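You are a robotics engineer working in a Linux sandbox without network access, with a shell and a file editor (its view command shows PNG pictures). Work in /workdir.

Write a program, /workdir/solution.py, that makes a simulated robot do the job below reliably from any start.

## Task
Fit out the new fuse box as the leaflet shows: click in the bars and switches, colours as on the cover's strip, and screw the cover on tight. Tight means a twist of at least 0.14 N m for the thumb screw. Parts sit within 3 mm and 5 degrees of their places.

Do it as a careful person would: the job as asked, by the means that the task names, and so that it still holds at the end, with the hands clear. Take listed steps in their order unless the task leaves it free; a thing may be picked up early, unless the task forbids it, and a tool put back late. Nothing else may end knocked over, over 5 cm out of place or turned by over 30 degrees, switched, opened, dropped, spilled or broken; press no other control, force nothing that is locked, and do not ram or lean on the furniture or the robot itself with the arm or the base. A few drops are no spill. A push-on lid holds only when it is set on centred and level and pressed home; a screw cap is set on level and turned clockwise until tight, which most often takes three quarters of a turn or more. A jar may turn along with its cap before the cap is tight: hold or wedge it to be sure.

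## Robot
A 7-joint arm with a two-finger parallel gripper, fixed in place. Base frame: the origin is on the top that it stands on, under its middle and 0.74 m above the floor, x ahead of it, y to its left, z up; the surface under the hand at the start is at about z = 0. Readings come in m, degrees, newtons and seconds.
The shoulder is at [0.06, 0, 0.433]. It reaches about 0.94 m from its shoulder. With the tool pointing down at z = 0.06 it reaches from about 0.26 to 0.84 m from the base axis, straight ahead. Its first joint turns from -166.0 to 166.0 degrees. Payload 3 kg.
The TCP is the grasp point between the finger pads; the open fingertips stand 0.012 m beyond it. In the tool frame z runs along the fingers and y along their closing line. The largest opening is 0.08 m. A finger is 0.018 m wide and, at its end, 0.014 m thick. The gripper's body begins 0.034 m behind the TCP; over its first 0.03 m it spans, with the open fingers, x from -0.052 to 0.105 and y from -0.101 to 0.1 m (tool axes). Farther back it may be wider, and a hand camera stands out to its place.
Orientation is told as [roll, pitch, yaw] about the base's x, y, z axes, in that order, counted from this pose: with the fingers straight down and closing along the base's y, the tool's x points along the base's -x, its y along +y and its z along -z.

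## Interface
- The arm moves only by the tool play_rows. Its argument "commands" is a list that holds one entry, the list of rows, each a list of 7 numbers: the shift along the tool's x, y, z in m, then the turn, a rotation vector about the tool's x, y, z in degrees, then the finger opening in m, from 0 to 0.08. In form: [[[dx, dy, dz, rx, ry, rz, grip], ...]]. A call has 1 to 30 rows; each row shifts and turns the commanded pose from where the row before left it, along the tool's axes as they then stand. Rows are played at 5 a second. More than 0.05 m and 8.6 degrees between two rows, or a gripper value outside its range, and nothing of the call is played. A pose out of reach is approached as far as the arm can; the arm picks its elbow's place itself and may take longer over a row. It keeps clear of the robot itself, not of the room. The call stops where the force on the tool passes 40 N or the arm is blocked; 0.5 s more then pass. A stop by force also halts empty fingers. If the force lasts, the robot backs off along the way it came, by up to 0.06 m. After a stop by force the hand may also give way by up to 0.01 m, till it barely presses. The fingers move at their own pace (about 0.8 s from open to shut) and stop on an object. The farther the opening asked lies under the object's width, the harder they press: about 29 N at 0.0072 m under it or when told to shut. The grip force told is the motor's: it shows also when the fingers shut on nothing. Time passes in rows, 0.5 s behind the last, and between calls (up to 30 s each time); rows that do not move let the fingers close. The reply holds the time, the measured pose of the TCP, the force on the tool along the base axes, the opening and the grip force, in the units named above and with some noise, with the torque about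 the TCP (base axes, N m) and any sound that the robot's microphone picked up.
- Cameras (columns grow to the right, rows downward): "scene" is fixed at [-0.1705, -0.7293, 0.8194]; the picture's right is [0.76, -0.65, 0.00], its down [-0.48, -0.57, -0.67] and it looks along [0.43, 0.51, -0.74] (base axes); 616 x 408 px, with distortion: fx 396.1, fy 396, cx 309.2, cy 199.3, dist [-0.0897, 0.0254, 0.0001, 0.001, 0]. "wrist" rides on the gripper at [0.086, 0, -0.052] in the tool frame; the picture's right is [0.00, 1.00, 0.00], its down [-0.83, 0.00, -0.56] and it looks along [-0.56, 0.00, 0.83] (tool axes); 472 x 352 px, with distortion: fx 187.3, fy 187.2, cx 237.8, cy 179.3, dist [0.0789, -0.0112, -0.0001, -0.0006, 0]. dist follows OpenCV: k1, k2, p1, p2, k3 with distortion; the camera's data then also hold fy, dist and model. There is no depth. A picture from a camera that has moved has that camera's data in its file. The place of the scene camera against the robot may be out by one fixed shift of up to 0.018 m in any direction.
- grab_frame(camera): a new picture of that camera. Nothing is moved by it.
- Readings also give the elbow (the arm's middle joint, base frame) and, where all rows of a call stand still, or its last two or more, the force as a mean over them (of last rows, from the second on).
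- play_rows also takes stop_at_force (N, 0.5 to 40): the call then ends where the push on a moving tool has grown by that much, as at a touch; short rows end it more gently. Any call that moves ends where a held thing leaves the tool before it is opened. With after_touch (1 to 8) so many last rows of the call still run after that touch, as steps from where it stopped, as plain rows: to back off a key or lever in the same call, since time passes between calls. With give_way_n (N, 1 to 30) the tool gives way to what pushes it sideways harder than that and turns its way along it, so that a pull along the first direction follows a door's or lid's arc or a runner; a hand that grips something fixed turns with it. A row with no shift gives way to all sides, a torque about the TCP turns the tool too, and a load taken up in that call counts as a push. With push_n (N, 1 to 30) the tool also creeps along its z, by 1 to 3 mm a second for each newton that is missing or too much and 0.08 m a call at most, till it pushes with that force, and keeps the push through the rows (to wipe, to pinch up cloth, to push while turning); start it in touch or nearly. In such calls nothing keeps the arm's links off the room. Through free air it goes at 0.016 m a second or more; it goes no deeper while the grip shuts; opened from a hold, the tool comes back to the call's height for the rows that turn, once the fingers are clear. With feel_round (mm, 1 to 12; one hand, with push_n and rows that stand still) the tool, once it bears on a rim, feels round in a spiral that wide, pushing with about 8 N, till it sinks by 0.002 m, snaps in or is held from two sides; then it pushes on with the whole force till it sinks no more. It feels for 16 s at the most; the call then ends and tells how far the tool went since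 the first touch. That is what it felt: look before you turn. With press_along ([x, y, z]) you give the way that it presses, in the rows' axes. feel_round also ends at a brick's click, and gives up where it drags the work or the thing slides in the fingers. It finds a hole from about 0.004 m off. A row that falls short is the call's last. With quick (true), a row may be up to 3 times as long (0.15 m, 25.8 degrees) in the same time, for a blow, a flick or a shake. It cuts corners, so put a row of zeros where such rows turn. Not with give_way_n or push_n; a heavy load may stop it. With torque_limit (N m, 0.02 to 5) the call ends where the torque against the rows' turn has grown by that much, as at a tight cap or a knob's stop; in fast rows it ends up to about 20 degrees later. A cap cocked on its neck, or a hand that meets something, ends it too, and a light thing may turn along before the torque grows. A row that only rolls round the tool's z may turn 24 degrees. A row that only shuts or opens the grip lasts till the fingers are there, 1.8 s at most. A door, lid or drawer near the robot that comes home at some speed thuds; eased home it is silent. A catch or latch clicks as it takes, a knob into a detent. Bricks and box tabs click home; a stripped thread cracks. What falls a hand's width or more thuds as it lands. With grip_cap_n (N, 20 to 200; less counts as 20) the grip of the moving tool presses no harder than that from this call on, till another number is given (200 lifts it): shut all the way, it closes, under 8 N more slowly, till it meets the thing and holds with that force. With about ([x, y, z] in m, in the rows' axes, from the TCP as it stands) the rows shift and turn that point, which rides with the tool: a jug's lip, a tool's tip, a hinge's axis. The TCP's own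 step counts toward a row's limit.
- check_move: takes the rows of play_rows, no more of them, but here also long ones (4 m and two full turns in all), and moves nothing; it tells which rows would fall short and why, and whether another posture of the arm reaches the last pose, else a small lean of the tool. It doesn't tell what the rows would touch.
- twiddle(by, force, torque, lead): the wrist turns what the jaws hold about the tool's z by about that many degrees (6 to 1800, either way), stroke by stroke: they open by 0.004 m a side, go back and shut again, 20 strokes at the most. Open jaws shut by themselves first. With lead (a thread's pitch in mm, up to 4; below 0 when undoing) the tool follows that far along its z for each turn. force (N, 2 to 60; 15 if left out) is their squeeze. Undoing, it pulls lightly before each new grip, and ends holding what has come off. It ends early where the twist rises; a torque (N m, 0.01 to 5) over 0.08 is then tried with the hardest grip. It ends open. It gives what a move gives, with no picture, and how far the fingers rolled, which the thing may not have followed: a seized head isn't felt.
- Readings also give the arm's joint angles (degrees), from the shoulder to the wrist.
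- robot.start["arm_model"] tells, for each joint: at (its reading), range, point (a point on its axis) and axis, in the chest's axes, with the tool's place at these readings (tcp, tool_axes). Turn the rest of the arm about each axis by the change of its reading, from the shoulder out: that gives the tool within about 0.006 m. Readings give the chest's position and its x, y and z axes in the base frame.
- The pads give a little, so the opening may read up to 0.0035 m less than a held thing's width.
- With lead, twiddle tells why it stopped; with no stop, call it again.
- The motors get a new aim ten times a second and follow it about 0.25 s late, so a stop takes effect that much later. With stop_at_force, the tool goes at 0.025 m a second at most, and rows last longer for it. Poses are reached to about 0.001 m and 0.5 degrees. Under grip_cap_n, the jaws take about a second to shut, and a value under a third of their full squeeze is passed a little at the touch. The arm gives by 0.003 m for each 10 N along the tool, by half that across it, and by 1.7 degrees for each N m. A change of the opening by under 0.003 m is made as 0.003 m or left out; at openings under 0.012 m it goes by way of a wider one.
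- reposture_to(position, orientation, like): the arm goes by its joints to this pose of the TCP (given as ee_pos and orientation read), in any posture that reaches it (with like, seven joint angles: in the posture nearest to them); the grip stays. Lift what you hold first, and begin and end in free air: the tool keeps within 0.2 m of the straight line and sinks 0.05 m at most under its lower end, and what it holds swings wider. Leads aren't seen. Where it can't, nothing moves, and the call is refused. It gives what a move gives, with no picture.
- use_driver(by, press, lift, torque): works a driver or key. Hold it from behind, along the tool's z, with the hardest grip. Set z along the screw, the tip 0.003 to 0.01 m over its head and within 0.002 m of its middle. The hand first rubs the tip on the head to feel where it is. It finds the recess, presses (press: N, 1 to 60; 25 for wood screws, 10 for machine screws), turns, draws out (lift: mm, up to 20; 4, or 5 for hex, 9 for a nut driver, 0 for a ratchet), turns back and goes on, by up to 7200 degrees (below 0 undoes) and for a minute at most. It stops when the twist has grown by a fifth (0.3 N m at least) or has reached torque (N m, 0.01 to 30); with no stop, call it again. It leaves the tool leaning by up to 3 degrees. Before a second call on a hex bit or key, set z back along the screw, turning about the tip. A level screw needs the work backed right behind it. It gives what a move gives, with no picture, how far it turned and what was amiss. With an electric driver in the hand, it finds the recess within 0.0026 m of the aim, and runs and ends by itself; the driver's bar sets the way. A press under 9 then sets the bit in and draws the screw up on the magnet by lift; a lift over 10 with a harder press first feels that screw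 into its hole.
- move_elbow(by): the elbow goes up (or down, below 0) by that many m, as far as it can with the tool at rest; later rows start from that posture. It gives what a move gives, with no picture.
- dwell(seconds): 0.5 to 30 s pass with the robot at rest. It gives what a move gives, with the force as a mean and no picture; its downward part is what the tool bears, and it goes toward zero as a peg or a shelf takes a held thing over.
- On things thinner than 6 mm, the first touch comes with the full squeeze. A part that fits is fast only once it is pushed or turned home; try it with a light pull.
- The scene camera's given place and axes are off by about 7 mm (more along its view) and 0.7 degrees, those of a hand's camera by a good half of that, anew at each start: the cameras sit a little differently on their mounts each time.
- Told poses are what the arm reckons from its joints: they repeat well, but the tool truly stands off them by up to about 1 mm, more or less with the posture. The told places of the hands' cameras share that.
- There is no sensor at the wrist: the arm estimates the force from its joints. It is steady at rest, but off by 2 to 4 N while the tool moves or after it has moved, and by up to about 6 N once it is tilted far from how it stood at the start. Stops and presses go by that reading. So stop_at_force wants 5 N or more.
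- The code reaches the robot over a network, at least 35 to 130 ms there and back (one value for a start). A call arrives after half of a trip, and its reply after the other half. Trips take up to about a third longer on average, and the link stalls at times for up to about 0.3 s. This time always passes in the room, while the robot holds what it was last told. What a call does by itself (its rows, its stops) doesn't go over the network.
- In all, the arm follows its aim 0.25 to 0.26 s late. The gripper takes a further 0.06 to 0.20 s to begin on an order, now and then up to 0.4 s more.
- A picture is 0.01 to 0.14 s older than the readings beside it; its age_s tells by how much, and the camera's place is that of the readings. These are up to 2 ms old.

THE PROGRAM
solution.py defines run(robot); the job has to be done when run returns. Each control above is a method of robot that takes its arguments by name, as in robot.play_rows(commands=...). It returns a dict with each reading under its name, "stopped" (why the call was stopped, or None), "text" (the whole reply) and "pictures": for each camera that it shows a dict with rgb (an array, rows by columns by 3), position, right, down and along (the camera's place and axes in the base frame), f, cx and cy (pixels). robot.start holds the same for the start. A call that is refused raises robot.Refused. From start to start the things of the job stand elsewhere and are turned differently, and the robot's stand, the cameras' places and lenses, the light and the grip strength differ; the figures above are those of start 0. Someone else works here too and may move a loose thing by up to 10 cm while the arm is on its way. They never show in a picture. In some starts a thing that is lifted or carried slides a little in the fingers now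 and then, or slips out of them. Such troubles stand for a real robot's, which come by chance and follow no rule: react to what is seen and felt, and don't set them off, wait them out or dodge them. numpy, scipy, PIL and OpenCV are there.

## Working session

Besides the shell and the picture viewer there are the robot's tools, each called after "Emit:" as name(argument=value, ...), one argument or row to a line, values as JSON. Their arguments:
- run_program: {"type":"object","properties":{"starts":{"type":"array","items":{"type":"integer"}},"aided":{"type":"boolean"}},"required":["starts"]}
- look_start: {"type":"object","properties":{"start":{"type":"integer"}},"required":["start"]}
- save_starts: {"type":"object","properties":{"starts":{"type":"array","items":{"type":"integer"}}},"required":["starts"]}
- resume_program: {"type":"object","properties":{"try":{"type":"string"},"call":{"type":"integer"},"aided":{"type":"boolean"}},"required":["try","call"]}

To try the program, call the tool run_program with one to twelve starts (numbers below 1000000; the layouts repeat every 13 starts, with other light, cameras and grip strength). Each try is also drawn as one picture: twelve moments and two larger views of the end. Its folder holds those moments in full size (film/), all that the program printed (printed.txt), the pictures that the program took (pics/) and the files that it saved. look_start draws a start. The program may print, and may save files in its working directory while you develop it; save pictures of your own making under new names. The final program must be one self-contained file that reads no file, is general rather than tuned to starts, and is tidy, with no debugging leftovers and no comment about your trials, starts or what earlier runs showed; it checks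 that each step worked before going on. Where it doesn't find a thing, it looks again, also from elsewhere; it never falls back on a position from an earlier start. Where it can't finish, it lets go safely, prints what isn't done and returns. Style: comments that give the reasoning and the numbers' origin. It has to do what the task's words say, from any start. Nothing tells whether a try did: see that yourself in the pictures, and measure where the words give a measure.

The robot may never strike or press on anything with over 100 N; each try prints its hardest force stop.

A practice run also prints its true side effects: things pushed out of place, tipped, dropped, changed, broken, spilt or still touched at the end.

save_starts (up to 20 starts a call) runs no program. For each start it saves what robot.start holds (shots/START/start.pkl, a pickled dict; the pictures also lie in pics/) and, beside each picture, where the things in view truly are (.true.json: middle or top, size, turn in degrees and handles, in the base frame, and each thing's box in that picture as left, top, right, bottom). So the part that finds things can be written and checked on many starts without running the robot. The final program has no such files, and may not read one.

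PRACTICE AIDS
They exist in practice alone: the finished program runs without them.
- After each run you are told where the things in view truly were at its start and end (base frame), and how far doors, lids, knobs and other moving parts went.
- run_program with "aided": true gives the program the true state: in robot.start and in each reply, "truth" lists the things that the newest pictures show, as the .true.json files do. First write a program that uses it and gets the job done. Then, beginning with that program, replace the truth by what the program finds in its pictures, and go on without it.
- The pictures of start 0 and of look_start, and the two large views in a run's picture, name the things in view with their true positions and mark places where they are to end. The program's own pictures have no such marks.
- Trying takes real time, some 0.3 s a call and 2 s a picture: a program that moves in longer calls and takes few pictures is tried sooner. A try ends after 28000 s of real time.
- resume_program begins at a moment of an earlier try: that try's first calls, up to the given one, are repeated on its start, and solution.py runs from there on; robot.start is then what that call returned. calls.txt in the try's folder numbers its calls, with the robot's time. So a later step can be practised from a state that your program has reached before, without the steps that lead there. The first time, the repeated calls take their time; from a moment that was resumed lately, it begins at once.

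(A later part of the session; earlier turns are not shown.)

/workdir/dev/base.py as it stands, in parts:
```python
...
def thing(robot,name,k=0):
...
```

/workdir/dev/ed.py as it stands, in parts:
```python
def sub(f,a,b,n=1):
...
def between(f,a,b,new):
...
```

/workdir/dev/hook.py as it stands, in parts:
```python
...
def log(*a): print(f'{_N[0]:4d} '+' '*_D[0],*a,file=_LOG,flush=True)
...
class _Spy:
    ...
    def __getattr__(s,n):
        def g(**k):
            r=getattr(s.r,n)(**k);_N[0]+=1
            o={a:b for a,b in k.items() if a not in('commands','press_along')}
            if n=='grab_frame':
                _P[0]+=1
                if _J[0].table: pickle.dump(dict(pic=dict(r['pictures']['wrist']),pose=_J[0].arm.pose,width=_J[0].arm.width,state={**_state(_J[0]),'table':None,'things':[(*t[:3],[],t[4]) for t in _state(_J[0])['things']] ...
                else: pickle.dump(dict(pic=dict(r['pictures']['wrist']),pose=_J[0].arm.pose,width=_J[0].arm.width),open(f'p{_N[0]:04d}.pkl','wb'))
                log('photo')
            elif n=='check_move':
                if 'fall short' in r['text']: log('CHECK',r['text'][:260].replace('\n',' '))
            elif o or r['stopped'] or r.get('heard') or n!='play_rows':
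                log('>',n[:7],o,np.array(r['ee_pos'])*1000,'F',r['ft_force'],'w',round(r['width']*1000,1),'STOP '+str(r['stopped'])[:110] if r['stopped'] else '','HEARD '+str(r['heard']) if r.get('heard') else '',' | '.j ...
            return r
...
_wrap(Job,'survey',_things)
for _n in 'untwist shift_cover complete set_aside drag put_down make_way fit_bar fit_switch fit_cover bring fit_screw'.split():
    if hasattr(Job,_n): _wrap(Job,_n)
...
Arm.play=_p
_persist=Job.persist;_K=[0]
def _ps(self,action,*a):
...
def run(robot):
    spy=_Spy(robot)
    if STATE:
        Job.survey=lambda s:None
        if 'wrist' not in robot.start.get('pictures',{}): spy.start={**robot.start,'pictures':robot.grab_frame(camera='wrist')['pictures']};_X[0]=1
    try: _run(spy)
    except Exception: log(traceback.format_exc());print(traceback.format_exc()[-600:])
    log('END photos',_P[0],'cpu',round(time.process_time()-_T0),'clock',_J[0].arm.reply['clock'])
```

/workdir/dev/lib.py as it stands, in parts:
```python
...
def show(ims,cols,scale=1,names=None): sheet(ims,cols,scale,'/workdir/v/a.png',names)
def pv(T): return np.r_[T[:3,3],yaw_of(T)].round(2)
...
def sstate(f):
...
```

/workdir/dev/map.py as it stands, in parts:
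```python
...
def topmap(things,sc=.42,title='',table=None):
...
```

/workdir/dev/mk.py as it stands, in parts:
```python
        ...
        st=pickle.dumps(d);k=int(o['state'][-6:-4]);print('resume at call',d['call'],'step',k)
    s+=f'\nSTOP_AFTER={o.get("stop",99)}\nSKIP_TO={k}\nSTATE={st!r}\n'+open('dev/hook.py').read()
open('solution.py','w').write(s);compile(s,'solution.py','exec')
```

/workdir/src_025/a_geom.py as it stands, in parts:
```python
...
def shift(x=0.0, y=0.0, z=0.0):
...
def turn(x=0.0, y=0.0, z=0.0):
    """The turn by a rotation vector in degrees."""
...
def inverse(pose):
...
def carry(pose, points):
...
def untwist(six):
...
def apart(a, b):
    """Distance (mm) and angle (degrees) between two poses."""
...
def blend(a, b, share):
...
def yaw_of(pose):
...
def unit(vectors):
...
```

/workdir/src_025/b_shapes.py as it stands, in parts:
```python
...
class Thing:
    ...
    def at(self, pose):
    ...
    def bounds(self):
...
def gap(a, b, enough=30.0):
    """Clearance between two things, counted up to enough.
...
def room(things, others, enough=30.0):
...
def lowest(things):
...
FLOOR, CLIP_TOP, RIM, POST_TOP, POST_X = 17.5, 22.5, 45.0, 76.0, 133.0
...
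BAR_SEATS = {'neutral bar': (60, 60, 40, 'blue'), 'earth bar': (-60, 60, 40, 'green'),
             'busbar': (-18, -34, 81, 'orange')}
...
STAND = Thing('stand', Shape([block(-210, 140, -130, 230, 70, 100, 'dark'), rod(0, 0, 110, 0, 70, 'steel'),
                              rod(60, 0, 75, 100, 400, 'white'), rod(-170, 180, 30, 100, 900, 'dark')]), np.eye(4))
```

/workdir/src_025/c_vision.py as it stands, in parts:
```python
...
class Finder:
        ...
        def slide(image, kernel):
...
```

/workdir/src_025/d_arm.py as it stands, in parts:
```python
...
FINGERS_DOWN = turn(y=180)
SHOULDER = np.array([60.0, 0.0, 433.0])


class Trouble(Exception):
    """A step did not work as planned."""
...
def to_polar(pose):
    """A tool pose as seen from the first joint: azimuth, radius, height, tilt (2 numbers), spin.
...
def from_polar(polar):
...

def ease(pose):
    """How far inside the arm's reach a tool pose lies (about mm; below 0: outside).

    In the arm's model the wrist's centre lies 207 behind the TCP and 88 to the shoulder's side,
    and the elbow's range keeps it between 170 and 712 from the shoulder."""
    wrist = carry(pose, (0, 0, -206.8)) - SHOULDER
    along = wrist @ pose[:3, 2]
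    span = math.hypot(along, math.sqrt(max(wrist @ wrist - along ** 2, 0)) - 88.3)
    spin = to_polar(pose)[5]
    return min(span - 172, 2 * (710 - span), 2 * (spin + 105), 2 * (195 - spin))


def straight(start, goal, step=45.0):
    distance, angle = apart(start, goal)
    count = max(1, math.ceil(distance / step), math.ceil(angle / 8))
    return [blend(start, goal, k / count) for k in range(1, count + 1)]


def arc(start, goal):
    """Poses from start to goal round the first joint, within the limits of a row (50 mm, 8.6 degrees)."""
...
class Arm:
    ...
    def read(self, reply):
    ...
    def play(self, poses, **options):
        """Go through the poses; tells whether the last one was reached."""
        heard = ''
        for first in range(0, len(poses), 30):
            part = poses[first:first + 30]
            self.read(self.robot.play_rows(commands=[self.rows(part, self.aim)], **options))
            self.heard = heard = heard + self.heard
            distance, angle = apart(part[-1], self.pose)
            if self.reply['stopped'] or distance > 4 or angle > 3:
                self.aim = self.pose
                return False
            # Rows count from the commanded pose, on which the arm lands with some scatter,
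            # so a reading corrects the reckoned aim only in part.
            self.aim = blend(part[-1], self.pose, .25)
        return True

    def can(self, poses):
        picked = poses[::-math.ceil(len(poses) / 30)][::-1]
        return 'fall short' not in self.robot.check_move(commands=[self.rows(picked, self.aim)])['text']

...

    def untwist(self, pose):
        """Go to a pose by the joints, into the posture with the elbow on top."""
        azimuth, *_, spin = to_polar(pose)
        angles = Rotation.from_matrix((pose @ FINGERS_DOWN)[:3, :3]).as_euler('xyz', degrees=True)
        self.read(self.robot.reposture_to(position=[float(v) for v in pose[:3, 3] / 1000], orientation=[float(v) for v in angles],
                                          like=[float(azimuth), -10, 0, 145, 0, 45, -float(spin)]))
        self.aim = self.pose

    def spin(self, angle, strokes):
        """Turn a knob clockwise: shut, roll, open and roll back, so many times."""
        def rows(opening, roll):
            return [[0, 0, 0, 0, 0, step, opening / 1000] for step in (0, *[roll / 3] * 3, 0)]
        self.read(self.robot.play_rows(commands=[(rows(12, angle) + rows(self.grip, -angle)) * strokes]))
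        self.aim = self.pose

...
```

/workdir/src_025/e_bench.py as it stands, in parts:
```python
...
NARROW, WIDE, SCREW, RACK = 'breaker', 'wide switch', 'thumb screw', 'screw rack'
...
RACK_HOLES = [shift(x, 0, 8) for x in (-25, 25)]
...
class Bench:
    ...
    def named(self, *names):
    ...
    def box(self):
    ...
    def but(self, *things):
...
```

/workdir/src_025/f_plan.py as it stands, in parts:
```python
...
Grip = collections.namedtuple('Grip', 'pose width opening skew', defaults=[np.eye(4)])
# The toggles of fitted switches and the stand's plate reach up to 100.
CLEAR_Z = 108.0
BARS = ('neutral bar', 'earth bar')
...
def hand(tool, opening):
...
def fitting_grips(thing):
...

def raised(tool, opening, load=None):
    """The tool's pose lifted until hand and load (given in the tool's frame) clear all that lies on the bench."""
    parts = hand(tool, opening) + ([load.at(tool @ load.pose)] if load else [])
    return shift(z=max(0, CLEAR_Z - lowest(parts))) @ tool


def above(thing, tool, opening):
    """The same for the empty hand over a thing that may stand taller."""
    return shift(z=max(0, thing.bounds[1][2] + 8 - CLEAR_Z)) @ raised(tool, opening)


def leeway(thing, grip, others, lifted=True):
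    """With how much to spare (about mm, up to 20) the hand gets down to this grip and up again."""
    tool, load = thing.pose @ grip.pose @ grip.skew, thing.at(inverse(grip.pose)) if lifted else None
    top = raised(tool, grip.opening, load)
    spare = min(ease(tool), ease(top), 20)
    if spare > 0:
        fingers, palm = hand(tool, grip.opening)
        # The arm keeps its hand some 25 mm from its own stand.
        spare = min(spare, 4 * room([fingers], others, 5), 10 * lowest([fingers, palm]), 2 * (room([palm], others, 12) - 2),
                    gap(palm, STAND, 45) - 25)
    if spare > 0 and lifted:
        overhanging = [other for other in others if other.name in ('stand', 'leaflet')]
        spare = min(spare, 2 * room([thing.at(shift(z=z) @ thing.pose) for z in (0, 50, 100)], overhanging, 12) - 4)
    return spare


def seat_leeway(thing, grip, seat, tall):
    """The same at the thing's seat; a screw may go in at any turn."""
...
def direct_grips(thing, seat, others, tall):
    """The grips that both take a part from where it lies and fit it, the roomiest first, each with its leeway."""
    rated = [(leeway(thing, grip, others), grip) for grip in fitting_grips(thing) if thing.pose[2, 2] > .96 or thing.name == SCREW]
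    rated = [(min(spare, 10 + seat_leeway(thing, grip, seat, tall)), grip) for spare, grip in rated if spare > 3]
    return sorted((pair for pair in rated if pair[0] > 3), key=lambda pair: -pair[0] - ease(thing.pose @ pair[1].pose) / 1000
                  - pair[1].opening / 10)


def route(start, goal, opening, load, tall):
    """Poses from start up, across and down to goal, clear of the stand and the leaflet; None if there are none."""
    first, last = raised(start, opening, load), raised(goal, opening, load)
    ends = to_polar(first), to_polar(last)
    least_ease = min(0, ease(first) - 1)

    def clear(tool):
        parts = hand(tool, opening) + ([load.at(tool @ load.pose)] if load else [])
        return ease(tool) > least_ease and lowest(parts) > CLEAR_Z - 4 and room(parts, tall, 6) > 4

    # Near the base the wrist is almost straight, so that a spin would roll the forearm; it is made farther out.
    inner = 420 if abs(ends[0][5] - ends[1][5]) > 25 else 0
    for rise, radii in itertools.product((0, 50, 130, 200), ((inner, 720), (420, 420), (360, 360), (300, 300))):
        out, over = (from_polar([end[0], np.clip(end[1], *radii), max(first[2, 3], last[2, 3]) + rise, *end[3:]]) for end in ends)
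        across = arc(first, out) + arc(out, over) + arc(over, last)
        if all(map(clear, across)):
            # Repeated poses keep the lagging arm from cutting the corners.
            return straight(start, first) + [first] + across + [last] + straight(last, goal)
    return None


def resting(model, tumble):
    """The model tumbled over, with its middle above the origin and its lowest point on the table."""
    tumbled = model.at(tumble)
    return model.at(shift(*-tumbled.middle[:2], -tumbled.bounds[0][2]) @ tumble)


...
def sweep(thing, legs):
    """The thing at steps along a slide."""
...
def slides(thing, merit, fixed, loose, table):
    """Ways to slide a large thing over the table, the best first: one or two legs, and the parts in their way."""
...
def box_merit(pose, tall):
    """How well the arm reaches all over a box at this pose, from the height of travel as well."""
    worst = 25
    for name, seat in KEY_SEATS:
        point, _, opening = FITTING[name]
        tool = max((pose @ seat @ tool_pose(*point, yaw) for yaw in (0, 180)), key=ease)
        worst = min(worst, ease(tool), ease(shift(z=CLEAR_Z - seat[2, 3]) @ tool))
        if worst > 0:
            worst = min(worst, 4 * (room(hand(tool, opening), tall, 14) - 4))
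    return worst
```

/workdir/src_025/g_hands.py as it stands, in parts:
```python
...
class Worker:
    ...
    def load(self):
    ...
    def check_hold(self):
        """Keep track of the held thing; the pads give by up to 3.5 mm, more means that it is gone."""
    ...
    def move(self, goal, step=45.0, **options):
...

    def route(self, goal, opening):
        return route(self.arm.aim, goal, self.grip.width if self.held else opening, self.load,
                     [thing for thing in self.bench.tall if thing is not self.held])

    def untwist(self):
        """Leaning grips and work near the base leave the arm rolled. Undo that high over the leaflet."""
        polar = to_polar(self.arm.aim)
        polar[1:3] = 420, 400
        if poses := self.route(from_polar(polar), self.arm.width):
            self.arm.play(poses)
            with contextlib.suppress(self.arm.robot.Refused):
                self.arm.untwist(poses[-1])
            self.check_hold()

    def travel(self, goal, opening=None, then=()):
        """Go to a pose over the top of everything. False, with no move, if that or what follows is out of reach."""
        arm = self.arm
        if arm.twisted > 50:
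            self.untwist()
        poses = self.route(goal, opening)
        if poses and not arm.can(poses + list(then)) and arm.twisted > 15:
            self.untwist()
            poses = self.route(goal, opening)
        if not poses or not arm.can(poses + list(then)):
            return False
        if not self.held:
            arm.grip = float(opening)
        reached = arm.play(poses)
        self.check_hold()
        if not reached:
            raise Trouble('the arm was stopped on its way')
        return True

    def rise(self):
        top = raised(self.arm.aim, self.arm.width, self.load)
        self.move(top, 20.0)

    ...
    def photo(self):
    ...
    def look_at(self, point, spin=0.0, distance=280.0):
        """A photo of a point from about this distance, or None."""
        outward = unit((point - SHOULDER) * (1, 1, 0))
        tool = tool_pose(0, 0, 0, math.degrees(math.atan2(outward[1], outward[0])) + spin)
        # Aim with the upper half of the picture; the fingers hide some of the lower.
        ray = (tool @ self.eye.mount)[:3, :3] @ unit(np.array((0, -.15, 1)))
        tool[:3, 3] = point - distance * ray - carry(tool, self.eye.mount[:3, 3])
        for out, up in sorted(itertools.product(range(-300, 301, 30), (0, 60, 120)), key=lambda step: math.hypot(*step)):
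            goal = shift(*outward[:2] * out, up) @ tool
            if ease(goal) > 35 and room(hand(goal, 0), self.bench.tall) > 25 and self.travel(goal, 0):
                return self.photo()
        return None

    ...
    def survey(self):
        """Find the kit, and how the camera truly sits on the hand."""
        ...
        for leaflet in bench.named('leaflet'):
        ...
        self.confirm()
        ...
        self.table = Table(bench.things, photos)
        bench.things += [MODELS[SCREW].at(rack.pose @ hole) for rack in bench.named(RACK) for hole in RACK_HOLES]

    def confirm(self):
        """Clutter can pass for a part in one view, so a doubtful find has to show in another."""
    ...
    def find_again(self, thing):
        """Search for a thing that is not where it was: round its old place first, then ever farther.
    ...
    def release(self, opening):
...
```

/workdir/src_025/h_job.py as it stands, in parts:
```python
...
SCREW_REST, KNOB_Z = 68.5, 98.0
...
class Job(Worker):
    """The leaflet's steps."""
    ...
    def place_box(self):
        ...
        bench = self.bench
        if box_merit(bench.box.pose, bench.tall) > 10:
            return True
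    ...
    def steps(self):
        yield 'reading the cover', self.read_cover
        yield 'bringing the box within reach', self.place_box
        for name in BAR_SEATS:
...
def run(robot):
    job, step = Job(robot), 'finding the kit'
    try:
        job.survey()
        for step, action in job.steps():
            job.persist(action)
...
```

```bash
cd /workdir/dev; cat > e_.py <<'E'
from ed import *
between('d','def ease(pose):','def straight(','''def elbow_and_wrist(pose):
    """With the elbow on top: the distance from the shoulder to the wrist, and the wrist's bend in degrees.

    In the arm's model the wrist's centre lies 207 behind the TCP and 88 to the shoulder's side, the
    elbow is 327 from the shoulder and 393 from the wrist, and the forearm's axis is 12 degrees off that line."""
    wrist = carry(pose, (0, 0, -206.8)) - SHOULDER
    along = wrist @ pose[:3, 2]
    aside = math.sqrt(max(wrist @ wrist - along ** 2, 0)) - 88.3
    span = math.hypot(along, aside)
    cosine = (392.8 ** 2 + span ** 2 - 326.6 ** 2) / (2 * 392.8 * span)
    return span, math.degrees(math.atan2(aside, along) - math.acos(max(-1, min(cosine, 1)))) - 12.1


def ease(pose):
    """How far inside the joints' ranges a tool pose lies (about mm; below 0: outside)."""
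    span, bend = elbow_and_wrist(pose)
    spin = to_polar(pose)[5]
    return min(span - FOLDED, 2 * (STRETCHED - span), 3 * (bend + 33), 2 * (spin + 112), 2 * (202 - spin))


''')
sub('d','''SHOULDER = np.array([60.0, 0.0, 433.0])
''','''SHOULDER = np.array([60.0, 0.0, 433.0])
# From the shoulder to the wrist at the two ends of the elbow's range.
FOLDED, STRETCHED = 212.0, 710.0
''')
between('d','            distance, angle = apart(part[-1], self.pose)','    def can(','''            distance, angle = apart(part[-1], self.pose)
            # Half a degree of doubt about the tool's axes adds up to 1 % of the way.
            if self.reply['stopped'] or distance > 4 + apart(self.aim, part[-1])[0] / 100 or angle > 3:
                self.aim = self.pose
                return False
            # Rows count from the commanded pose, on which the arm lands with up to 1 mm of scatter,
            # so a reading corrects the reckoned aim only in part.
            self.aim = blend(part[-1], self.pose, .25 if distance < 1.5 else .7)
        return True

''')
between('d','    def untwist(self, pose):','    def spin(','''    def untwist(self):
        """Put the elbow back on top. Rows let the arm roll, and a rolled wrist flips over when it straightens.

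        In steps of 40 degrees the tool strays by no more than 15 mm."""
        azimuth, *_, spin = to_polar(self.aim)
        angles = Rotation.from_matrix((self.aim @ FINGERS_DOWN)[:3, :3]).as_euler('xyz', degrees=True)
        before = math.inf
        while 15 < self.twisted < before - 10:
            before, like = self.twisted, np.array(self.reply['joint angles'])
            like[::2] += ((azimuth, 0, 0, -spin) - like[::2]) * min(1, 40 / before)
            with contextlib.suppress(self.robot.Refused):
                self.read(self.robot.reposture_to(position=(self.aim[:3, 3] / 1000).tolist(), orientation=angles.tolist(),
                                                  like=like.tolist()))

''')
sub('f','''# The toggles of fitted switches and the stand's plate reach up to 100.
CLEAR_Z = 108.0''','''# The toggles of fitted switches and the stand's plate reach up to 100. Long ways are gone higher still,
# since a part that swings in the fingers hangs lower than is known.
CLEAR_Z, TRAVEL_Z = 115.0, 160.0''')
between('f','def raised(','def above(','''def raised(tool, opening, load=None, height=CLEAR_Z):
    """The tool's pose lifted until hand and load (given in the tool's frame) clear all that lies on the bench.

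    Near the base the elbow can't fold enough for that, so there the hand also leans its wrist outward."""
    axis = unit(np.cross((0, 0, 1), tool[:3, 3] - SHOULDER))
    for lean in range(0, 25, 3):
        pose = shift(*tool[:3, 3]) @ turn(*axis * lean) @ shift(*-tool[:3, 3]) @ tool
        parts = hand(pose, opening) + ([load.at(pose @ load.pose)] if load else [])
        pose = shift(z=max(0, height - lowest(parts))) @ pose
        if not axis.any() or elbow_and_wrist(pose)[0] > FOLDED + 6:
            break
    return pose


''')
sub('f','if not axis.any() or elbow','if elbow')
sub('f','''    return shift(z=max(0, thing.bounds[1][2] + 8 - CLEAR_Z)) @ raised(tool, opening)''','''    return raised(tool, opening, height=max(thing.bounds[1][2] + 8, CLEAR_Z))''')
sub('f','''    spare = min(ease(tool), ease(top), 20)
''','''    spare = min(ease(tool), 3 * ease(top), 20)
''')
between('f','    rated = [(min(spare, 10 + seat_leeway','    return sorted((pair','''    rated = [(min(spare, 4 * seat_leeway(thing, grip, seat, tall)), grip) for spare, grip in rated if spare > 3]
''')
between('f','def route(','def resting(','''def route(start, goal, opening, load, tall):
    """The way from start to goal, clear of the stand and the leaflet, or None. It is a list of legs, each a list of poses.

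    A long way has three: up and out, round, in and down. Between them there is room to untwist the arm."""
    first, last = raised(start, opening, load), raised(goal, opening, load)
    least_ease = min(0, ease(first) - 1)

    def clear(tool, margin=4):
        parts = hand(tool, opening) + ([load.at(tool @ load.pose)] if load else [])
        return ease(tool) > least_ease and lowest(parts) > CLEAR_Z - 4 and room(parts, tall, margin + 2) > margin

    # Repeated poses keep the lagging arm from cutting the corners.
    up, down = straight(start, first) + [first], [last] + straight(last, goal)
    if max(apart(first, last)) < 25 and clear(last):
        return [up + arc(first, last) + down]
    ends = [to_polar(raised(end, opening, load, TRAVEL_Z)) for end in (start, goal)]
    # Inside a radius of 420 the wrist is almost straight, so the turning is done farther out if there is room.
    for rise, radii in itertools.product((0, 80, 160), ((420, 720), (420, 420), (360, 360), (320, 320))):
        out, over = (from_polar([end[0], np.clip(end[1], *radii), max(ends[0][2], ends[1][2]) + rise, *end[3:]]) for end in ends)
        legs = [arc(first, out), arc(out, over), arc(over, last)]
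        if clear(out, 20) and clear(over, 20) and all(map(clear, itertools.chain(*legs))):
            return [up + legs[0], legs[1], legs[2] + down]
    return None


''')
between('g','    def route(self','    def rise(','''    def travel(self, goal, opening=None, then=()):
        """Go to a pose over the top of everything. False if that or what follows is out of reach."""
        arm = self.arm
        legs = route(arm.aim, goal, self.grip.width if self.held else opening, self.load,
                     [thing for thing in self.bench.tall if thing is not self.held])
        for leg in legs or ():
            if leg is not legs[0]:
                arm.untwist()
                self.check_hold()
            if leg is legs[-1]:
                if not arm.can(leg + list(then)):
                    return False
                arm.grip = arm.grip if self.held else float(opening)
            reached = arm.play(leg)
            self.check_hold()
            if not reached:
                raise Trouble('the arm was stopped on its way')
        return bool(legs)

''')
sub('g','''            if ease(goal) > 35 and room(hand(goal, 0), self.bench.tall) > 25 and self.travel(goal, 0):
                return self.photo()
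''','''            with contextlib.suppress(Trouble) if not self.held else contextlib.nullcontext():
                if ease(goal) > 20 and room(hand(goal, 0), self.bench.tall) > 25 and self.travel(goal, 0):
                    return self.photo()
''')
E
python e_.py; grep -n "look_at\|views(" ../src/*.py | cut -c1-150
```

```text
../src/g_hands.py:70:    def look_at(self, point, spin=0.0, distance=280.0):
../src/g_hands.py:84:    def views(self, centre, reach, distance=280.0):
../src/g_hands.py:92:                if photo := self.look_at(point, 90.0 * (count % 2), distance):
../src/g_hands.py:106:        for point, photo in self.views((400, 0), 450, 480.0) if bench.missing(['box']) else ():
../src/g_hands.py:121:            if photo := self.look_at(bench.box.middle, spin, distance + 150 * bool(bench.missing(['leaflet']))):
../src/g_hands.py:138:            photos = (self.look_at(thing.middle, spin, 240) for spin in (45, 135))
../src/g_hands.py:146:        for point, photo in self.views(bench.box.middle, 650) if bench.missing(names) else ():
../src/g_hands.py:168:        for point, photo in self.views(old, 650, 380.0 if thing.shape.radius > 120 else 280.0):
../src/h_job.py:42:        photos = [photo for spin in (0, 90) if (photo := self.look_at(carry(cover.pose, (0, STRIP_Y, COVER_TOP)), spin, 220))]
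```

```bash
cd /workdir/dev; cat > e_.py <<'E'
from ed import *
between('g','            with contextlib.suppress(Trouble) if not','        return None','''            if ease(goal) > 20 and room(hand(goal, 0), self.bench.tall) > 25 and self.travel(goal, 0):
                return self.photo()
''')
sub('g','''            if leg is legs[-1]:
                if not arm.can(leg + list(then)):
                    return False
                arm.grip = arm.grip if self.held else float(opening)
''','''            if not self.held:
                arm.grip = float(opening)
            if leg is legs[-1] and not arm.can(leg + list(then)):
                return False
''')
sub('g','''for rack in bench.named(RACK) for hole in RACK_HOLES]
''','''for rack in bench.named(RACK) for hole in RACK_HOLES]
        return True
''')
sub('h','''        yield 'reading the cover', self.read_cover
''','''        yield 'finding the kit', self.survey
        yield 'reading the cover', self.read_cover
''')
sub('h','''    job, step = Job(robot), 'finding the kit'
    try:
        job.survey()
''','''    job = Job(robot)
    try:
''')
sub('f','    worst = 25\n','    worst = 16\n')
sub('h','box_merit(bench.box.pose, bench.tall) > 10','box_merit(bench.box.pose, bench.tall) > 7')
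sub('dev/hook.py',"_persist=Job.persist;_K=[0]","_persist=Job.persist;_K=[-1]")
sub('dev/hook.py',"Job.survey=lambda s:None","Job.survey=lambda s:True")
sub('dev/hook.py',"for _n in 'untwist shift_cover","for _n in 'shift_cover")
sub('dev/hook.py',"            r=getattr(s.r,n)(**k);_N[0]+=1\n","""            try: r=getattr(s.r,n)(**k)
            except s.Refused as e: log('REFUSED',n,str(e)[:200]);raise
            _N[0]+=1
            if n=='reposture_to' and not r['stopped']: log('untwist',_J[0].arm.reply['joint angles'],'->',r['joint angles']);return r
""")
E
python e_.py; ls -d ../runs/*start18 ../runs/*start5 ../runs/*start12 ../runs/*start25; cat > t31.py <<'E'
from lib import *
S={n%13:f'/workdir/runs/025_start{n}/s02.pkl' for n in range(26,38) if n!=31}
S[12]=sorted(glob.glob('/workdir/runs/*start25/s02.pkl'))[-1];S[5]=sorted(glob.glob('/workdir/runs/*start18/s02.pkl')+glob.glob('/workdir/runs/*start5/s02.pkl'))[-1]
if __name__=='__main__':
  for k in sorted(S):
    b,tb=sstate(S[k]);t=time.time()
    loose=b.named(*BAR_SEATS,NARROW,WIDE,'cover');m=box_merit(b.box.pose,b.tall)
    print(k,pv(b.box.pose).round(),'merit',round(m),end=' ')
    if m<=7:
        for legs,met in itertools.islice(slides(b.box,lambda p:box_merit(p,b.tall),b.but(b.box,*loose),loose,tb),1):
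            print([l[:2].round() for l in legs],round(box_merit(sweep(b.box,legs)[-1].pose,b.tall)),[o.name for o in met],end=' ')
    print(round(time.time()-t))
E
OMP_NUM_THREADS=1 python t31.py
```

```text
../runs/010_start18
../runs/015_start12
../runs/017_start12
../runs/018_start12
../runs/019_start12
../runs/020_start12
../runs/021_start25
../runs/022_start25ls: cannot access '../runs/*start5': No such file or directory
Traceback (most recent call last):
  File "/workdir/dev/t31.py", line 3, in <module>
    S[12]=sorted(glob.glob('/workdir/runs/*start25/s02.pkl'))[-1];S[5]=sorted(glob.glob('/workdir/runs/*start18/s02.pkl')+glob.glob('/workdir/runs/*start5/s02.pkl'))[-1]
                                                                       ~~~~~~~~~~~~~~~~~~~~~~~~~~~~~~~~~~~~~~~~~~~~~~~~~~~~~~~~~~~~~~~~~~~~~~~~~~~~~~~~~~~~~~~~~~~~~~^^^^
IndexError: list index out of range
```

```bash
cd /workdir/dev; sed -i "s/;S\[5\]=.*//" t31.py; OMP_NUM_THREADS=1 python t31.py
```

```text
0 [282. -75.   0. -92.] merit -91 [array([  8., 220.]), array([80., -3.])] 10 ['cover', 'busbar', 'earth bar', 'neutral bar'] 2
1 [232. -78.   0. -91.] merit -125 [array([144., 218.])] 13 ['cover', 'busbar', 'neutral bar', 'earth bar'] 2
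2 [ 537.  214.    0. -140.] merit 16 0
3 [ 253. -144.    0.  -85.] merit -98 [array([142., 232.])] 10 ['cover', 'busbar', 'earth bar', 'neutral bar'] 3
4 [266. -59.   0. -99.] merit -109 [array([113., 205.])] 13 ['cover', 'busbar', 'earth bar', 'neutral bar'] 2
6 [ 288. -173.    0.  -92.] merit -49 [array([  -5., -160.])] 16 ['wide switch', 'breaker', 'breaker'] 2
7 [248. -47.   0. -81.] merit -121 [array([102., 240.])] 14 ['cover', 'busbar', 'neutral bar', 'earth bar'] 2
8 [250. -47.   0. -84.] merit -121 [array([ 98., 231.])] 11 ['cover', 'busbar', 'neutral bar', 'earth bar'] 2
9 [260. -55.  -0. -85.] merit -112 2
10 [271. -37.   0. -95.] merit -109 2
11 [339. 251.   0.   5.] merit -4 [array([18., 22.])] 16 [] 3
12 [345. 248.   0.   4.] merit -2 [array([20.,  1.])] 10 [] 3
```

```bash
cd /workdir/dev; cat > e_.py <<'E'
from ed import *
between('f','def raised(','def above(','''def raised(tool, opening, load=None, height=CLEAR_Z):
    """The tool's pose lifted until hand and load (given in the tool's frame) clear all that lies on the bench.

    Near the base the elbow can't fold enough for that, so there the hand also leans its wrist
    outward, about the lowest point, which then still comes straight down."""
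    def bottom(pose):
        return lowest(hand(pose, opening) + ([load.at(pose @ load.pose)] if load else []))

    pivot, axis = shift(*tool[:2, 3], bottom(tool)), unit(np.cross((0, 0, 1), tool[:3, 3] - SHOULDER))
    for lean in range(0, 21, 2):
        pose = pivot @ turn(*axis * lean) @ inverse(pivot) @ tool
        pose = shift(z=max(0, height - bottom(pose))) @ pose
        if elbow_and_wrist(pose)[0] > FOLDED + 6:
            break
    return pose


''')
sub('f','''    """How well the arm reaches all over a box at this pose, from the height of travel as well."""''','''    """How well the upright hand reaches all over a box at this pose. Parts hover with the TCP up to 120 high."""''')
sub('f','ease(shift(z=CLEAR_Z - seat[2, 3]) @ tool))','ease(shift(z=120 - tool[2, 3]) @ tool))')
E
python e_.py;OMP_NUM_THREADS=1 python t31.py; cat map.py | head -30
```

```text
0 [282. -75.   0. -92.] merit -64 [array([  7., 200.]), array([80., -3.])] 16 ['cover', 'busbar', 'neutral bar', 'earth bar'] 2
1 [232. -78.   0. -91.] merit -90 [array([144., 218.])] 16 ['cover', 'busbar', 'neutral bar', 'earth bar'] 2
2 [ 537.  214.    0. -140.] merit 16 0
3 [ 253. -144.    0.  -85.] merit -70 [array([144., 212.])] 16 ['cover', 'busbar', 'earth bar', 'neutral bar'] 2
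4 [266. -59.   0. -99.] merit -79 [array([107., 166.])] 16 ['cover', 'busbar', 'earth bar', 'neutral bar'] 2
6 [ 288. -173.    0.  -92.] merit -30 [array([  -5., -140.])] 16 ['wide switch', 'breaker', 'breaker'] 2
7 [248. -47.   0. -81.] merit -88 [array([108., 201.])] 16 ['cover', 'busbar', 'neutral bar', 'earth bar'] 2
8 [250. -47.   0. -84.] merit -87 [array([100., 211.])] 16 ['cover', 'busbar', 'neutral bar', 'earth bar'] 2
9 [260. -55.  -0. -85.] merit -81 [array([-20., 219.]), array([100.,   9.])] 14 ['cover', 'busbar', 'earth bar', 'neutral bar'] 2
10 [271. -37.   0. -95.] merit -79 [array([ 79., 214.])] 9 ['cover', 'busbar', 'neutral bar', 'earth bar'] 2
11 [339. 251.   0.   5.] merit 8 0
12 [345. 248.   0.   4.] merit 10 0
import lib;from lib import *
def topmap(things,sc=.42,title='',table=None):
    W=int(1100*sc);H=int(1500*sc)
    im=np.full((W,H,3),90,np.uint8)
    def px(p): return np.c_[(800-p[:,1])*sc,(950-p[:,0])*sc]
    if table is not None:
        for q in px(table.grid[table.mask>0]): cv2.circle(im,(int(q[0]),int(q[1])),2,(50,70,110),-1)
    items=[(carry(t.pose,c),t,p[3]) for t in things for c,p in zip(t.shape.corners,t.shape.prisms)]
    for pts,t,tone in sorted(items,key=lambda i:i[0][:,2].max()):
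        if tone=='paint' and hasattr(t,'colour'): tone=t.colour
        h=cv2.convexHull(np.round(px(pts)*8).astype(np.int32));cv2.fillConvexPoly(im,h,tuple(int(255*c) for c in TONES[tone][::-1]),cv2.LINE_AA,3)
    for r in (220,785): cv2.circle(im,(int(800*sc),int(890*sc)),int(r*sc),(0,255,255),1,cv2.LINE_AA)
    cv2.putText(im,title,(3,14),0,0.5,(0,255,255),1,cv2.LINE_AA)
    return im
if __name__=='__main__':
    show([topmap([STAND]+truth(n),.33,str(n)) for n in (0,1,2,3,4,5,6,7,8,9,10,11)],3)
```

```bash
cd /workdir/dev; cat > e_.py <<'E'
from ed import *
between('h','        if box_merit(bench.box.pose, bench.tall) > 7:','    # ---------------------------------------------------------- fitting','''        merit, loose = box_merit(bench.box.pose, bench.tall), bench.named(*BAR_SEATS, NARROW, WIDE, 'cover')
        if merit < 7 and self.slide(bench.box, lambda pose: box_merit(pose, bench.tall) - max(merit + 4, 0),
                                    bench.but(bench.box, *loose), loose):
            return False
        if merit < 0:
            raise Trouble('there is no room to slide the box')
        return True

''')
between('g','        # The box takes some 13 N','        self.release(self.grip.opening)\n        self.find_again(thing)','''        # The arm sags under a sideways pull and would press the heavy box on to the table, so that is eased up a little.
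        # It then takes some 13 N to move; twice that means it has met something.
        lift = 4 * (thing.name == 'box')
        self.move(shift(z=lift) @ self.arm.aim)
        self.move(shift(*leg) @ self.arm.aim, 10.0, stop_at_force=30)
        self.move(shift(z=-thing.pose[2, 3].clip(0, lift)) @ self.arm.aim)
''')
E
python e_.py; cat > t32.py <<'E'
from lib import *
from map import topmap
b,tb=sstate('/workdir/runs/025_start32/s17.pkl')
for t in b.things: print(t.name,pv(t.pose))
seat=b.box.pose@shift(-POST_X,0,SCREW_REST)
for s in b.named(SCREW):
    print([round(leeway(s,g,b.but(s))) for g in fitting_grips(s)][::2],[round(seat_leeway(s,g,seat,b.tall)) for g in fitting_grips(s)][::2])
show([topmap([STAND]+b.things,.5,'32',tb)],1)
E
OMP_NUM_THREADS=1 python t32.py; ./lg 025_start32 | sed -n '/=== step 17/,$p' | head -20
```

```text
box [ 285.8  -277.86    0.28  -92.84]
leaflet [504.62 -93.29   0.01 -88.99]
screw rack [ 446.37 -311.98   -0.     83.61]
thumb screw [ 443.73 -336.99    8.     83.26]
thumb screw [ 449.83 -287.46    8.     83.79]
[-18, -17, -17, -75, -21, -18, -18, -17, -17, -13, -13, -18] [12, 12, 12, 12, 12, 12, 12, 12, 12, 12, 12, 12]
[-18, -18, -8, -49, -47, -19, -18, -18, -13, -13, -13, -19] [12, 12, 12, 12, 12, 12, 12, 12, 12, 12, 12, 12]
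 538 === step 17 clock 956.9 cpu 216
 539 fit_screw -133.00
 539 grasp thumb screw@[443.7 -337 8 0 0 83.3] 
 539 NO REACH
 539 make_way thumb screw@[443.7 -337 8 0 0 83.3] [292.5 -145.2 69.1 0 0.2 -92.8]
 539 set_aside thumb screw@[443.7 -337 8 0 0 83.3] [292.5 -145.2 69.1 0 0.2 -92.8] []
 539 TROUBLE there is no way to move the thumb screw to a free spot
 540 fit_screw -133.00
 540 grasp thumb screw@[443.7 -337 8 0 0 83.3] 
 540 NO REACH
 540 make_way thumb screw@[443.7 -337 8 0 0 83.3] [292.5 -145.2 69.1 0 0.2 -92.8]
 540 set_aside thumb screw@[443.7 -337 8 0 0 83.3] [292.5 -145.2 69.1 0 0.2 -92.8] []
 540 TROUBLE there is no way to move the thumb screw to a free spot
 541 fit_screw -133.00
 541 grasp thumb screw@[443.7 -337 8 0 0 83.3] 
 541 NO REACH
 541 make_way thumb screw@[443.7 -337 8 0 0 83.3] [292.5 -145.2 69.1 0 0.2 -92.8]
 541 set_aside thumb screw@[443.7 -337 8 0 0 83.3] [292.5 -145.2 69.1 0 0.2 -92.8] []
 541 TROUBLE there is no way to move the thumb screw to a free spot
 542 fit_screw -133.00
```

View /workdir/v/a.png

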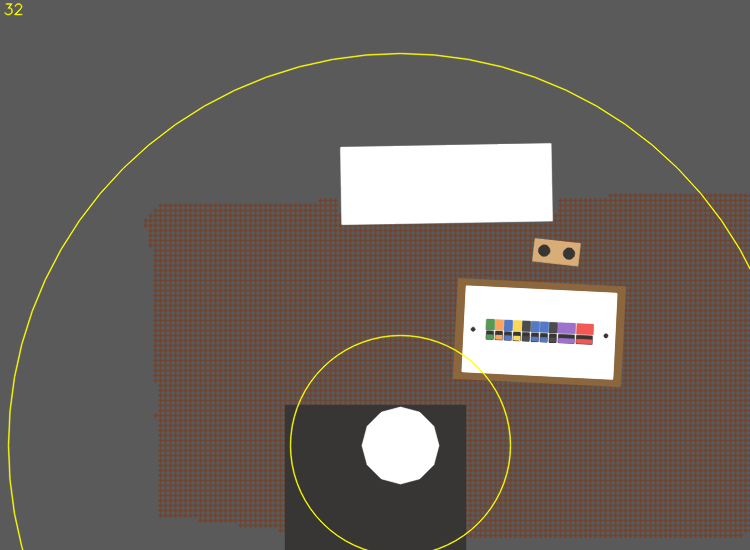

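```bash
cd /workdir/dev; cat >> t32.py <<'E'
for s in b.named(SCREW):
  for g in fitting_grips(s)[::2]:
    tool=s.pose@g.pose;f,p=hand(tool,g.opening)
    print(round(yaw_of(tool@FINGERS_DOWN)),round(ease(tool)),[(o.name,round(gap(f,o,15)),round(gap(p,o,15))) for o in b.but(s) if room([f,p],[o],15)<15])
E
OMP_NUM_THREADS=1 python t32.py | tail -24; cat ../runs/025_start32/printed.txt | tail -5
```

```text
83 129 [('box', -5, -5), ('leaflet', 13, 13), ('screw rack', 6, 15)]
113 95 [('box', -4, -4), ('leaflet', 8, 8), ('screw rack', 6, 15)]
143 35 [('box', -4, -4), ('screw rack', 6, 15), ('thumb screw', 7, 15)]
173 -25 [('screw rack', 6, 15), ('thumb screw', 7, 15)]
-157 -7 [('box', 2, 2), ('leaflet', 15, 5), ('screw rack', 6, 15), ('thumb screw', 7, 15)]
-127 53 [('box', -5, -5), ('screw rack', 6, 15)]
-97 113 [('box', -5, -5), ('leaflet', 13, 13), ('screw rack', 6, 15)]
-67 129 [('box', -4, -4), ('leaflet', 8, 8), ('screw rack', 6, 15)]
-37 129 [('box', -4, -5), ('screw rack', 6, 15), ('thumb screw', 7, 15)]
-7 129 [('box', 15, -5), ('screw rack', 6, 15), ('thumb screw', 7, 15)]
23 129 [('box', 2, -4), ('screw rack', 6, 15), ('thumb screw', 7, 15)]
53 129 [('box', -5, -5), ('screw rack', 6, 15)]
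84 119 [('box', -5, -5), ('leaflet', -1, -1), ('screw rack', 6, 15)]
114 104 [('box', -5, -5), ('leaflet', -1, -1), ('screw rack', 6, 15)]
144 44 [('box', -2, -2), ('leaflet', 13, 13), ('screw rack', 6, 15), ('thumb screw', 6, 15)]
174 -16 [('leaflet', 15, -2), ('screw rack', 6, 15), ('thumb screw', 7, 15)]
-156 -16 [('box', 4, 4), ('leaflet', 15, -1), ('screw rack', 6, 15), ('thumb screw', 7, 15)]
-126 44 [('box', -5, -5), ('leaflet', 11, 11), ('screw rack', 6, 15)]
-96 104 [('box', -5, -5), ('leaflet', -1, -1), ('screw rack', 6, 15)]
-66 119 [('box', -5, -5), ('leaflet', -1, -1), ('screw rack', 6, 15)]
-36 119 [('box', -2, -5), ('leaflet', 13, 13), ('screw rack', 6, 15), ('thumb screw', 6, 15)]
-6 119 [('box', 15, -5), ('screw rack', 6, 15), ('thumb screw', 7, 15)]
24 119 [('box', 4, -5), ('screw rack', 6, 15), ('thumb screw', 7, 15)]
54 119 [('box', -5, -5), ('leaflet', 11, 11), ('screw rack', 6, 15)]
Not done: a thumb screw and all after it, because there is no way to move the thumb screw to a free spot.
```

```bash
cd /workdir/dev; ./lg 025_start37 175 | grep -v "refresh box [TN]\|> {'saf': 9}.*w [0-9.]* $\|> {'push_n'.*w [0-9.]* $\|untwist\|repostu\|^ *[0-9]* [a-z ]*@\|push_home\|=== step\|refresh .* True" | sed -E 's/hold \[\(([0-9.]+), [0-9]+\).*\(([0-9.]+), [0-9]+\)\]/hold \1 \2/; s/ q \[.*//' | cut -c1-150 | sed -n '1,150p'
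```

```text
 0 survey
 51 complete [box,cover,screw rack] [,,]
 75 fix [-2.4 -3.2 -1.5 -0.3 -0.3 0.3] cpu 130
 76 read_cover
 84 ['green', 'orange', 'blue', 'yellow', 'black', 'blue', 'blue', 'black', 'purple', 'red']
 85 place_box
 85 merit 25 box@[338.6 251.2 0 0 0 5 ]
 86 fit_bar neutral bar
 93 grip [-0.4 -0.3 23.4 0.5 0.2 -179.8] w 11.2
 93 bring [60 60 17.5 0 0 0 ] 0 8
 97 hold 0.96 0.93 [-0.8 -0.3 23.4 0.5 0.2 -179.9]
 100 hold 0.93 0.84 [-0.7 -0.3 23.5 0.5 0.2 -179.9]
 103 > {'push_n': 8, 'feel_round': 2} [391.7 315.7 42.9] F [-0.7, 0.8, 2.6] w 11.2 STOP it sank and bears again, or is held from two sides orientation
 104 > {'push_n': 18} [392 315.8 41.5] F [-3.1, -1.0, 17.3] w 11.2 HEARD snap 
 105 clicked [59.5 60.3 18 0.2 -0.3 0 ]
 108 fit_bar earth bar
 115 grip [0.1 -0.1 23.5 0 -0.2 179.9] w 11.2
 115 bring [-60 60 17.5 0 0 0 ] 0 8
 119 hold 0.94 0.8 [0.4 -0.3 27 0 0.2 -179.8]
 122 hold 0.91 0.91 [0.4 0 27 0 -0.2 179.8]
 128 > {'push_n': 8, 'feel_round': 2} [273.7 304.7 45.6] F [0.0, -0.5, 5.4] w 10.9 STOP it sank and bears again, or is held from two sides orientation
 130 > {'push_n': 26} [273.5 304.8 44.4] F [-3.0, -3.0, 24.6] w 10.9 HEARD snap 
 131 clicked [-61.2 59 17.4 0 1.3 0.4]
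 134 fit_bar busbar
 141 grip [0.1 0.2 27.8 -0.2 0.3 179.7] w 1.0
 141 bring [-18 -34 17.5 0 0 0 ] 0 8
 145 hold 0.89 0.92 [-0.2 -0.1 29.8 -0.2 0.3 180 ]
 148 hold 0.7 0.65 [-1.5 -0.3 27.4 -0.2 0.3 180 ]
 150 > {'push_n': 8, 'feel_round': 2} [323 214.5 48 ] F [-0.2, 2.1, 2.2] w 0.7 STOP it sank and bears again, or is held from two sides orientation: [0
 151 clicked [-17.4 -34.6 20.5 -0.1 -0.1 0 ]
 154 fit_switch [red,2,90.00]
 162 grip [-2.2 0.2 58.5 -0.1 0.1 0 ] w 44.8
 162 bring [90 0 30.5 0 0 0 ] -2 23
 166 hold 0.93 0.93 [-2.4 0.1 58.5 -0.1 0.1 0 ]
 169 hold 0.95 0.96 [-2.3 0.1 58.5 -0.1 0.1 0.1]
 175 > {'push_n': 26} [426.1 257.6 88.9] F [0.7, 1.9, -3.2] w 44.8 STOP the force on the tool passed its limit at 46 N (the readings are from after th
 176 clicked [90.6 -0.1 30.3 -0.1 -0.1 0 ]
 179 fit_switch [purple,2,54.00]
 186 grip [-2.3 0.1 57.9 0 -0.1 0.1] w 44.8
 186 bring [54 0 30.5 0 0 0 ] -2 23
 190 hold 0.88 0.85 [-2.3 0 57.9 0 -0.1 0.2]
 193 hold 0.88 0.87 [-2.2 0.1 57.9 0 -0.1 0.3]
 199 > {'push_n': 26} [390.5 254.8 88.8] F [1.1, 2.7, -1.2] w 44.8 STOP the force on the tool passed its limit at 42 N (the readings are from after th
 200 clicked [55 -0.1 30.9 -0.2 -0.1 -0.1]
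 203 fit_switch [black,1,27.00]
 210 grip [-2.8 -0.6 57 0.3 0.1 -0.2] w 44.4
 210 bring [27 0 30.5 0 0 0 ] -2 23
 214 hold 0.7 0.77 [-2.8 0.1 57.1 0.3 0.1 -0.2]
 217 hold 0.79 0.8 [-2.7 0.1 57.2 0.3 0.1 -0.1]
 222 > {'push_n': 18} [362.5 252 88.1] F [-5.8, -0.8, 14.3] w 44.4 HEARD snap 
 223 clicked [27 -0.4 30.8 0 0 0.3]
 226 fit_switch [blue,1,9.00]
 233 grip [-2.5 0.2 57.2 -0.2 -0.1 -0.1] w 44.4
 233 bring [9 0 30.5 0 0 0 ] -2 23
 237 hold 0.88 0.95 [-2.3 0.1 57.3 -0.2 -0.1 -0.1]
 240 hold 0.88 0.93 [-2.5 0.2 57.4 -0.2 -0.1 0 ]
 245 > {'push_n': 18} [344.8 250.6 88.1] F [-5.2, -2.0, 16.6] w 44.4 HEARD snap 
 246 clicked [9.2 -0.1 30.6 0 0 0.1]
 249 fit_switch [blue,1,-9.00]
 249 NO REACH
 249 make_way breaker@[794.4 330 0 0 0 -0.8] [329.2 249.2 30.6 0 0 4.9]
 249 set_aside breaker@[794.4 330 0 0 0 -0.8] [329.2 249.2 30.6 0 0 4.9] []
 257 grip [-0.6 -0.1 60.3 -23.3 0 178.3] w 44.4
 257 put_down breaker@[644.4 390 0 0 0 -25.1]
 261 hold 0.83 0.82 [-0.3 0 60.5 23.3 -0.1 -178.3]
 263 > {'saf': 9} [645.1 390.1 60.5] F [-2.1, 2.0, 2.4] w 44.4 STOP touch
 266 fit_switch [blue,1,-9.00]
 273 grip [-3.3 0.2 57.6 -0.3 0.2 -179.9] w 44.4
 273 bring [-9 0 30.5 0 0 0 ] -2 23
 277 hold 0.77 0.55 [-2.8 0.2 57.7 -0.3 0.2 -180 ]
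 280 hold 0.76 0.61 [-2.8 0.1 57.8 -0.3 0.2 -180 ]
 285 > {'push_n': 18} [326.7 249.1 88.5] F [-0.9, -2.9, 17.1] w 44.4 HEARD snap 
 286 clicked [-9.2 -0.3 30.6 0 0 0.1]
 289 fit_switch [black,1,-27.00]
 297 grip [-2.1 -0.2 57.7 -0.1 -0.1 -0.1] w 44.4
 297 bring [-27 0 30.5 0 0 0 ] -2 23
 301 hold 0.46 0.38 [-2.5 0.1 62 -0.1 -0.1 0 ]
 304 hold 0.9 0.87 [-2.5 0.1 61.9 -0.1 -0.1 0.1]
 309 > {'push_n': 18} [309.7 247.5 92.7] F [-5.2, -1.0, 18.4] w 44.4 HEARD snap 
 310 clicked [-26.1 -0.4 30.6 0 -0.1 -0.1]
 313 fit_switch [yellow,1,-45.00]
 320 grip [-2.5 0.5 57.4 -0.1 0.1 0 ] w 44.4
 320 bring [-45 0 30.5 0 0 0 ] -2 23
 324 hold 0.87 0.83 [-3.2 0.3 57.5 -0.1 0.1 0 ]
 327 hold 0.88 0.84 [-3.3 0.2 57.5 -0.1 0.1 0.1]
 332 > {'push_n': 18} [289.9 246.2 91.2] F [-3.4, -4.5, 16.9] w 44.4 HEARD snap 
 333 clicked [-45.6 -0.1 33.5 -0.2 0.2 0.1]
 336 fit_switch [blue,1,-63.00]
 336 NO REACH
 336 make_way breaker@[838.5 335.4 0 0 0 13.3] [275.5 244.7 30.6 0 0 5 ]
 336 set_aside breaker@[838.5 335.4 0 0 0 13.3] [275.5 244.7 30.6 0 0 5 ] []
 343 grip [-3.9 -0.3 62.8 0.1 -35 0.1] w 44.4
 343 put_down breaker@[688.5 335.4 0 0 0 5 ]
 346 > {} [735 291.6 171.6] F [0.3, 1.7, 0.9] w 11.9 STOP the held thing left the tool HEARD thud 
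 346 TROUBLE the breaker is not in the fingers
 347 find_again breaker@[739.4 293 108.8 0.1 -0.6 13.6]
 351 fit_switch [blue,1,-63.00]
 351 NO REACH
 351 make_way breaker@[779.7 354 8.8 3 -90 3 ] [275.5 244.7 30.6 0 0 5 ]
 351 set_aside breaker@[779.7 354 8.8 3 -90 3 ] [275.5 244.7 30.6 0 0 5 ] []
 351 make_way breaker@[698.5 209 0 0 0 0 ] [338.3 250.2 30.7 0 0 5 ] [fingers@[715.4 349.8 17.3 -164.9 -5.4 -68.3],palm@[715.4 349.8 17.3 -164.9 -5.4 
 351 set_aside breaker@[698.5 209 0 0 0 0 ] [338.3 250.2 30.7 0 0 5 ] [fingers@[715.4 349.8 17.3 -164.9 -5.4 -68.3],palm@[715.4 349.8 17.3 -164.9 -5.4
 358 grip [0.2 0 38.6 0.1 0.1 89.8] w 17.5
 358 put_down breaker@[698.5 179 0 0 0 95 ]
 362 hold 0.72 0.66 [0.1 -4 43 5 -4.9 89.9]
 366 make_way breaker@[722.8 443.1 0 0 0 -25.4] [338.3 250.2 30.7 0 0 5 ] [fingers@[715.4 349.8 17.3 -164.9 -5.4 -68.3],palm@[715.4 349.8 17.3 -164.9 
 366 set_aside breaker@[722.8 443.1 0 0 0 -25.4] [338.3 250.2 30.7 0 0 5 ] [fingers@[715.4 349.8 17.3 -164.9 -5.4 -68.3],palm@[715.4 349.8 17.3 -164.9
 373 grip [-0.5 -25.9 40.7 4 -3.7 90.1] w 17.5
 373 put_down breaker@[752.8 143.1 0 0 0 -55 ]
 377 hold 0.87 0.72 [-0.3 -24.9 40.9 4 -3.7 90.2]
 381 make_way breaker@[779.9 354.5 8.8 3 -90 3 ] [275.5 244.7 30.6 0 0 5 ] [] False
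 381 set_aside breaker@[779.9 354.5 8.8 3 -90 3 ] [275.5 244.7 30.6 0 0 5 ] []
 388 grip [6.8 0.8 64.4 69.3 0 166.1] w 44.4
 388 put_down breaker@[685.3 352.2 0 0 0 -55 ]
 394 hold 0.88 0.77 [7 0.5 64.2 -69.2 0.2 -165.8]
 399 fit_switch [blue,1,-63.00]
 408 grip [-2.6 0.3 57.3 0 0 -179.9] w 44.4
 408 bring [-63 0 30.5 0 0 0 ] -2 23
 412 hold 0.81 0.75 [-2.5 0 57.4 0 0 -179.7]
 415 hold 0.65 0.36 [-2.9 -0.1 59.8 6 0 -179.5]
 420 > {'push_n': 18} [272.3 244.3 90.9] F [-7.4, -2.1, 15.6] w 44.4 HEARD snap 
 421 clicked [-64 -0.2 31 0 0.1 0.3]
 424 fit_switch [orange,1,-81.00]
 431 grip [-0.8 0 58.4 0 0 -179.9] w 44.4
 431 bring [-81 0 30.5 0 0 0 ] -2 23
 435 hold 0.75 0.61 [-1 -0.3 58.5 0 0 -179.6]
 438 hold 0.75 0.78 [-1.4 -0.2 58.5 0 0 -179.7]
 444 > {'push_n': 26} [256.9 243.1 89.4] F [-8.4, -1.5, 24.8] w 44.4 HEARD snap 
 445 clicked [-80.1 0 30.7 -0.1 -0.2 -0.1]
 448 fit_switch [green,1,-99.00]
 456 grip [-2.3 0.4 57.6 -0.2 0.3 179.7] w 44.4
 456 bring [-99 0 30.5 0 0 0 ] -2 23
 458 CHECK would fall short: row 16, 17, 18, 19, 20, 21, 22, 23 (row 16: the arm would meet the robot's body; short by 0.014 m and 13.0 degrees; anoth
 460 CHECK would fall short: row 16, 17, 18, 19, 20, 21, 22, 23 (row 16: the arm would meet the robot's body; short by 0.014 m and 13.0 degrees; anoth
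 460 TROUBLE the breaker does not get to its place
 461 put_down breaker@[464.4 114.9 0 0 0 95.2]
 466 hold 0.54 0.55 [-2.1 -0.3 57.7 -0.2 0.2 179.8]
 470 fit_switch [green,1,-99.00]
 479 grip [-2 -0.4 57.6 0 0.6 180 ] w 44.4
 479 bring [-99 0 30.5 0 0 0 ] -2 23
 482 > {} [359.9 294.5 164.1] F [-1.3, 1.7, -1.1] w 44.8 HEARD pop 
 484 hold 0.4 0.37 [-2 -0.4 57.6 0 0.6 180 ]
 486 > {'saf': 9} [236.9 240.9 154.4] F [-1.1, 2.0, 1.9] w 44.4 STOP touch
 490 hold 0.38 0.31 [-2 -0.4 57.6 0 0.6 180 ]
 492 > {'saf': 9} [236.2 240.9 154.1] F [-2.1, 3.0, 3.2] w 44.4 STOP touch
 496 hold 0.37 0.29 [-2 -0.4 57.6 0 0.6 180 ]
 498 > {'saf': 9} [235.8 241.3 154.1] F [-1.4, 2.3, -2.2] w 44.4 STOP touch
 502 hold 0.38 0.24 [-2 -0.4 57.6 0 0.6 180 ]
 504 > {'saf': 9} [236.4 240.9 153.7] F [-1.4, 1.3, 3.7] w 44.4 STOP touch
 504 TROUBLE the breaker does not get to its place
```

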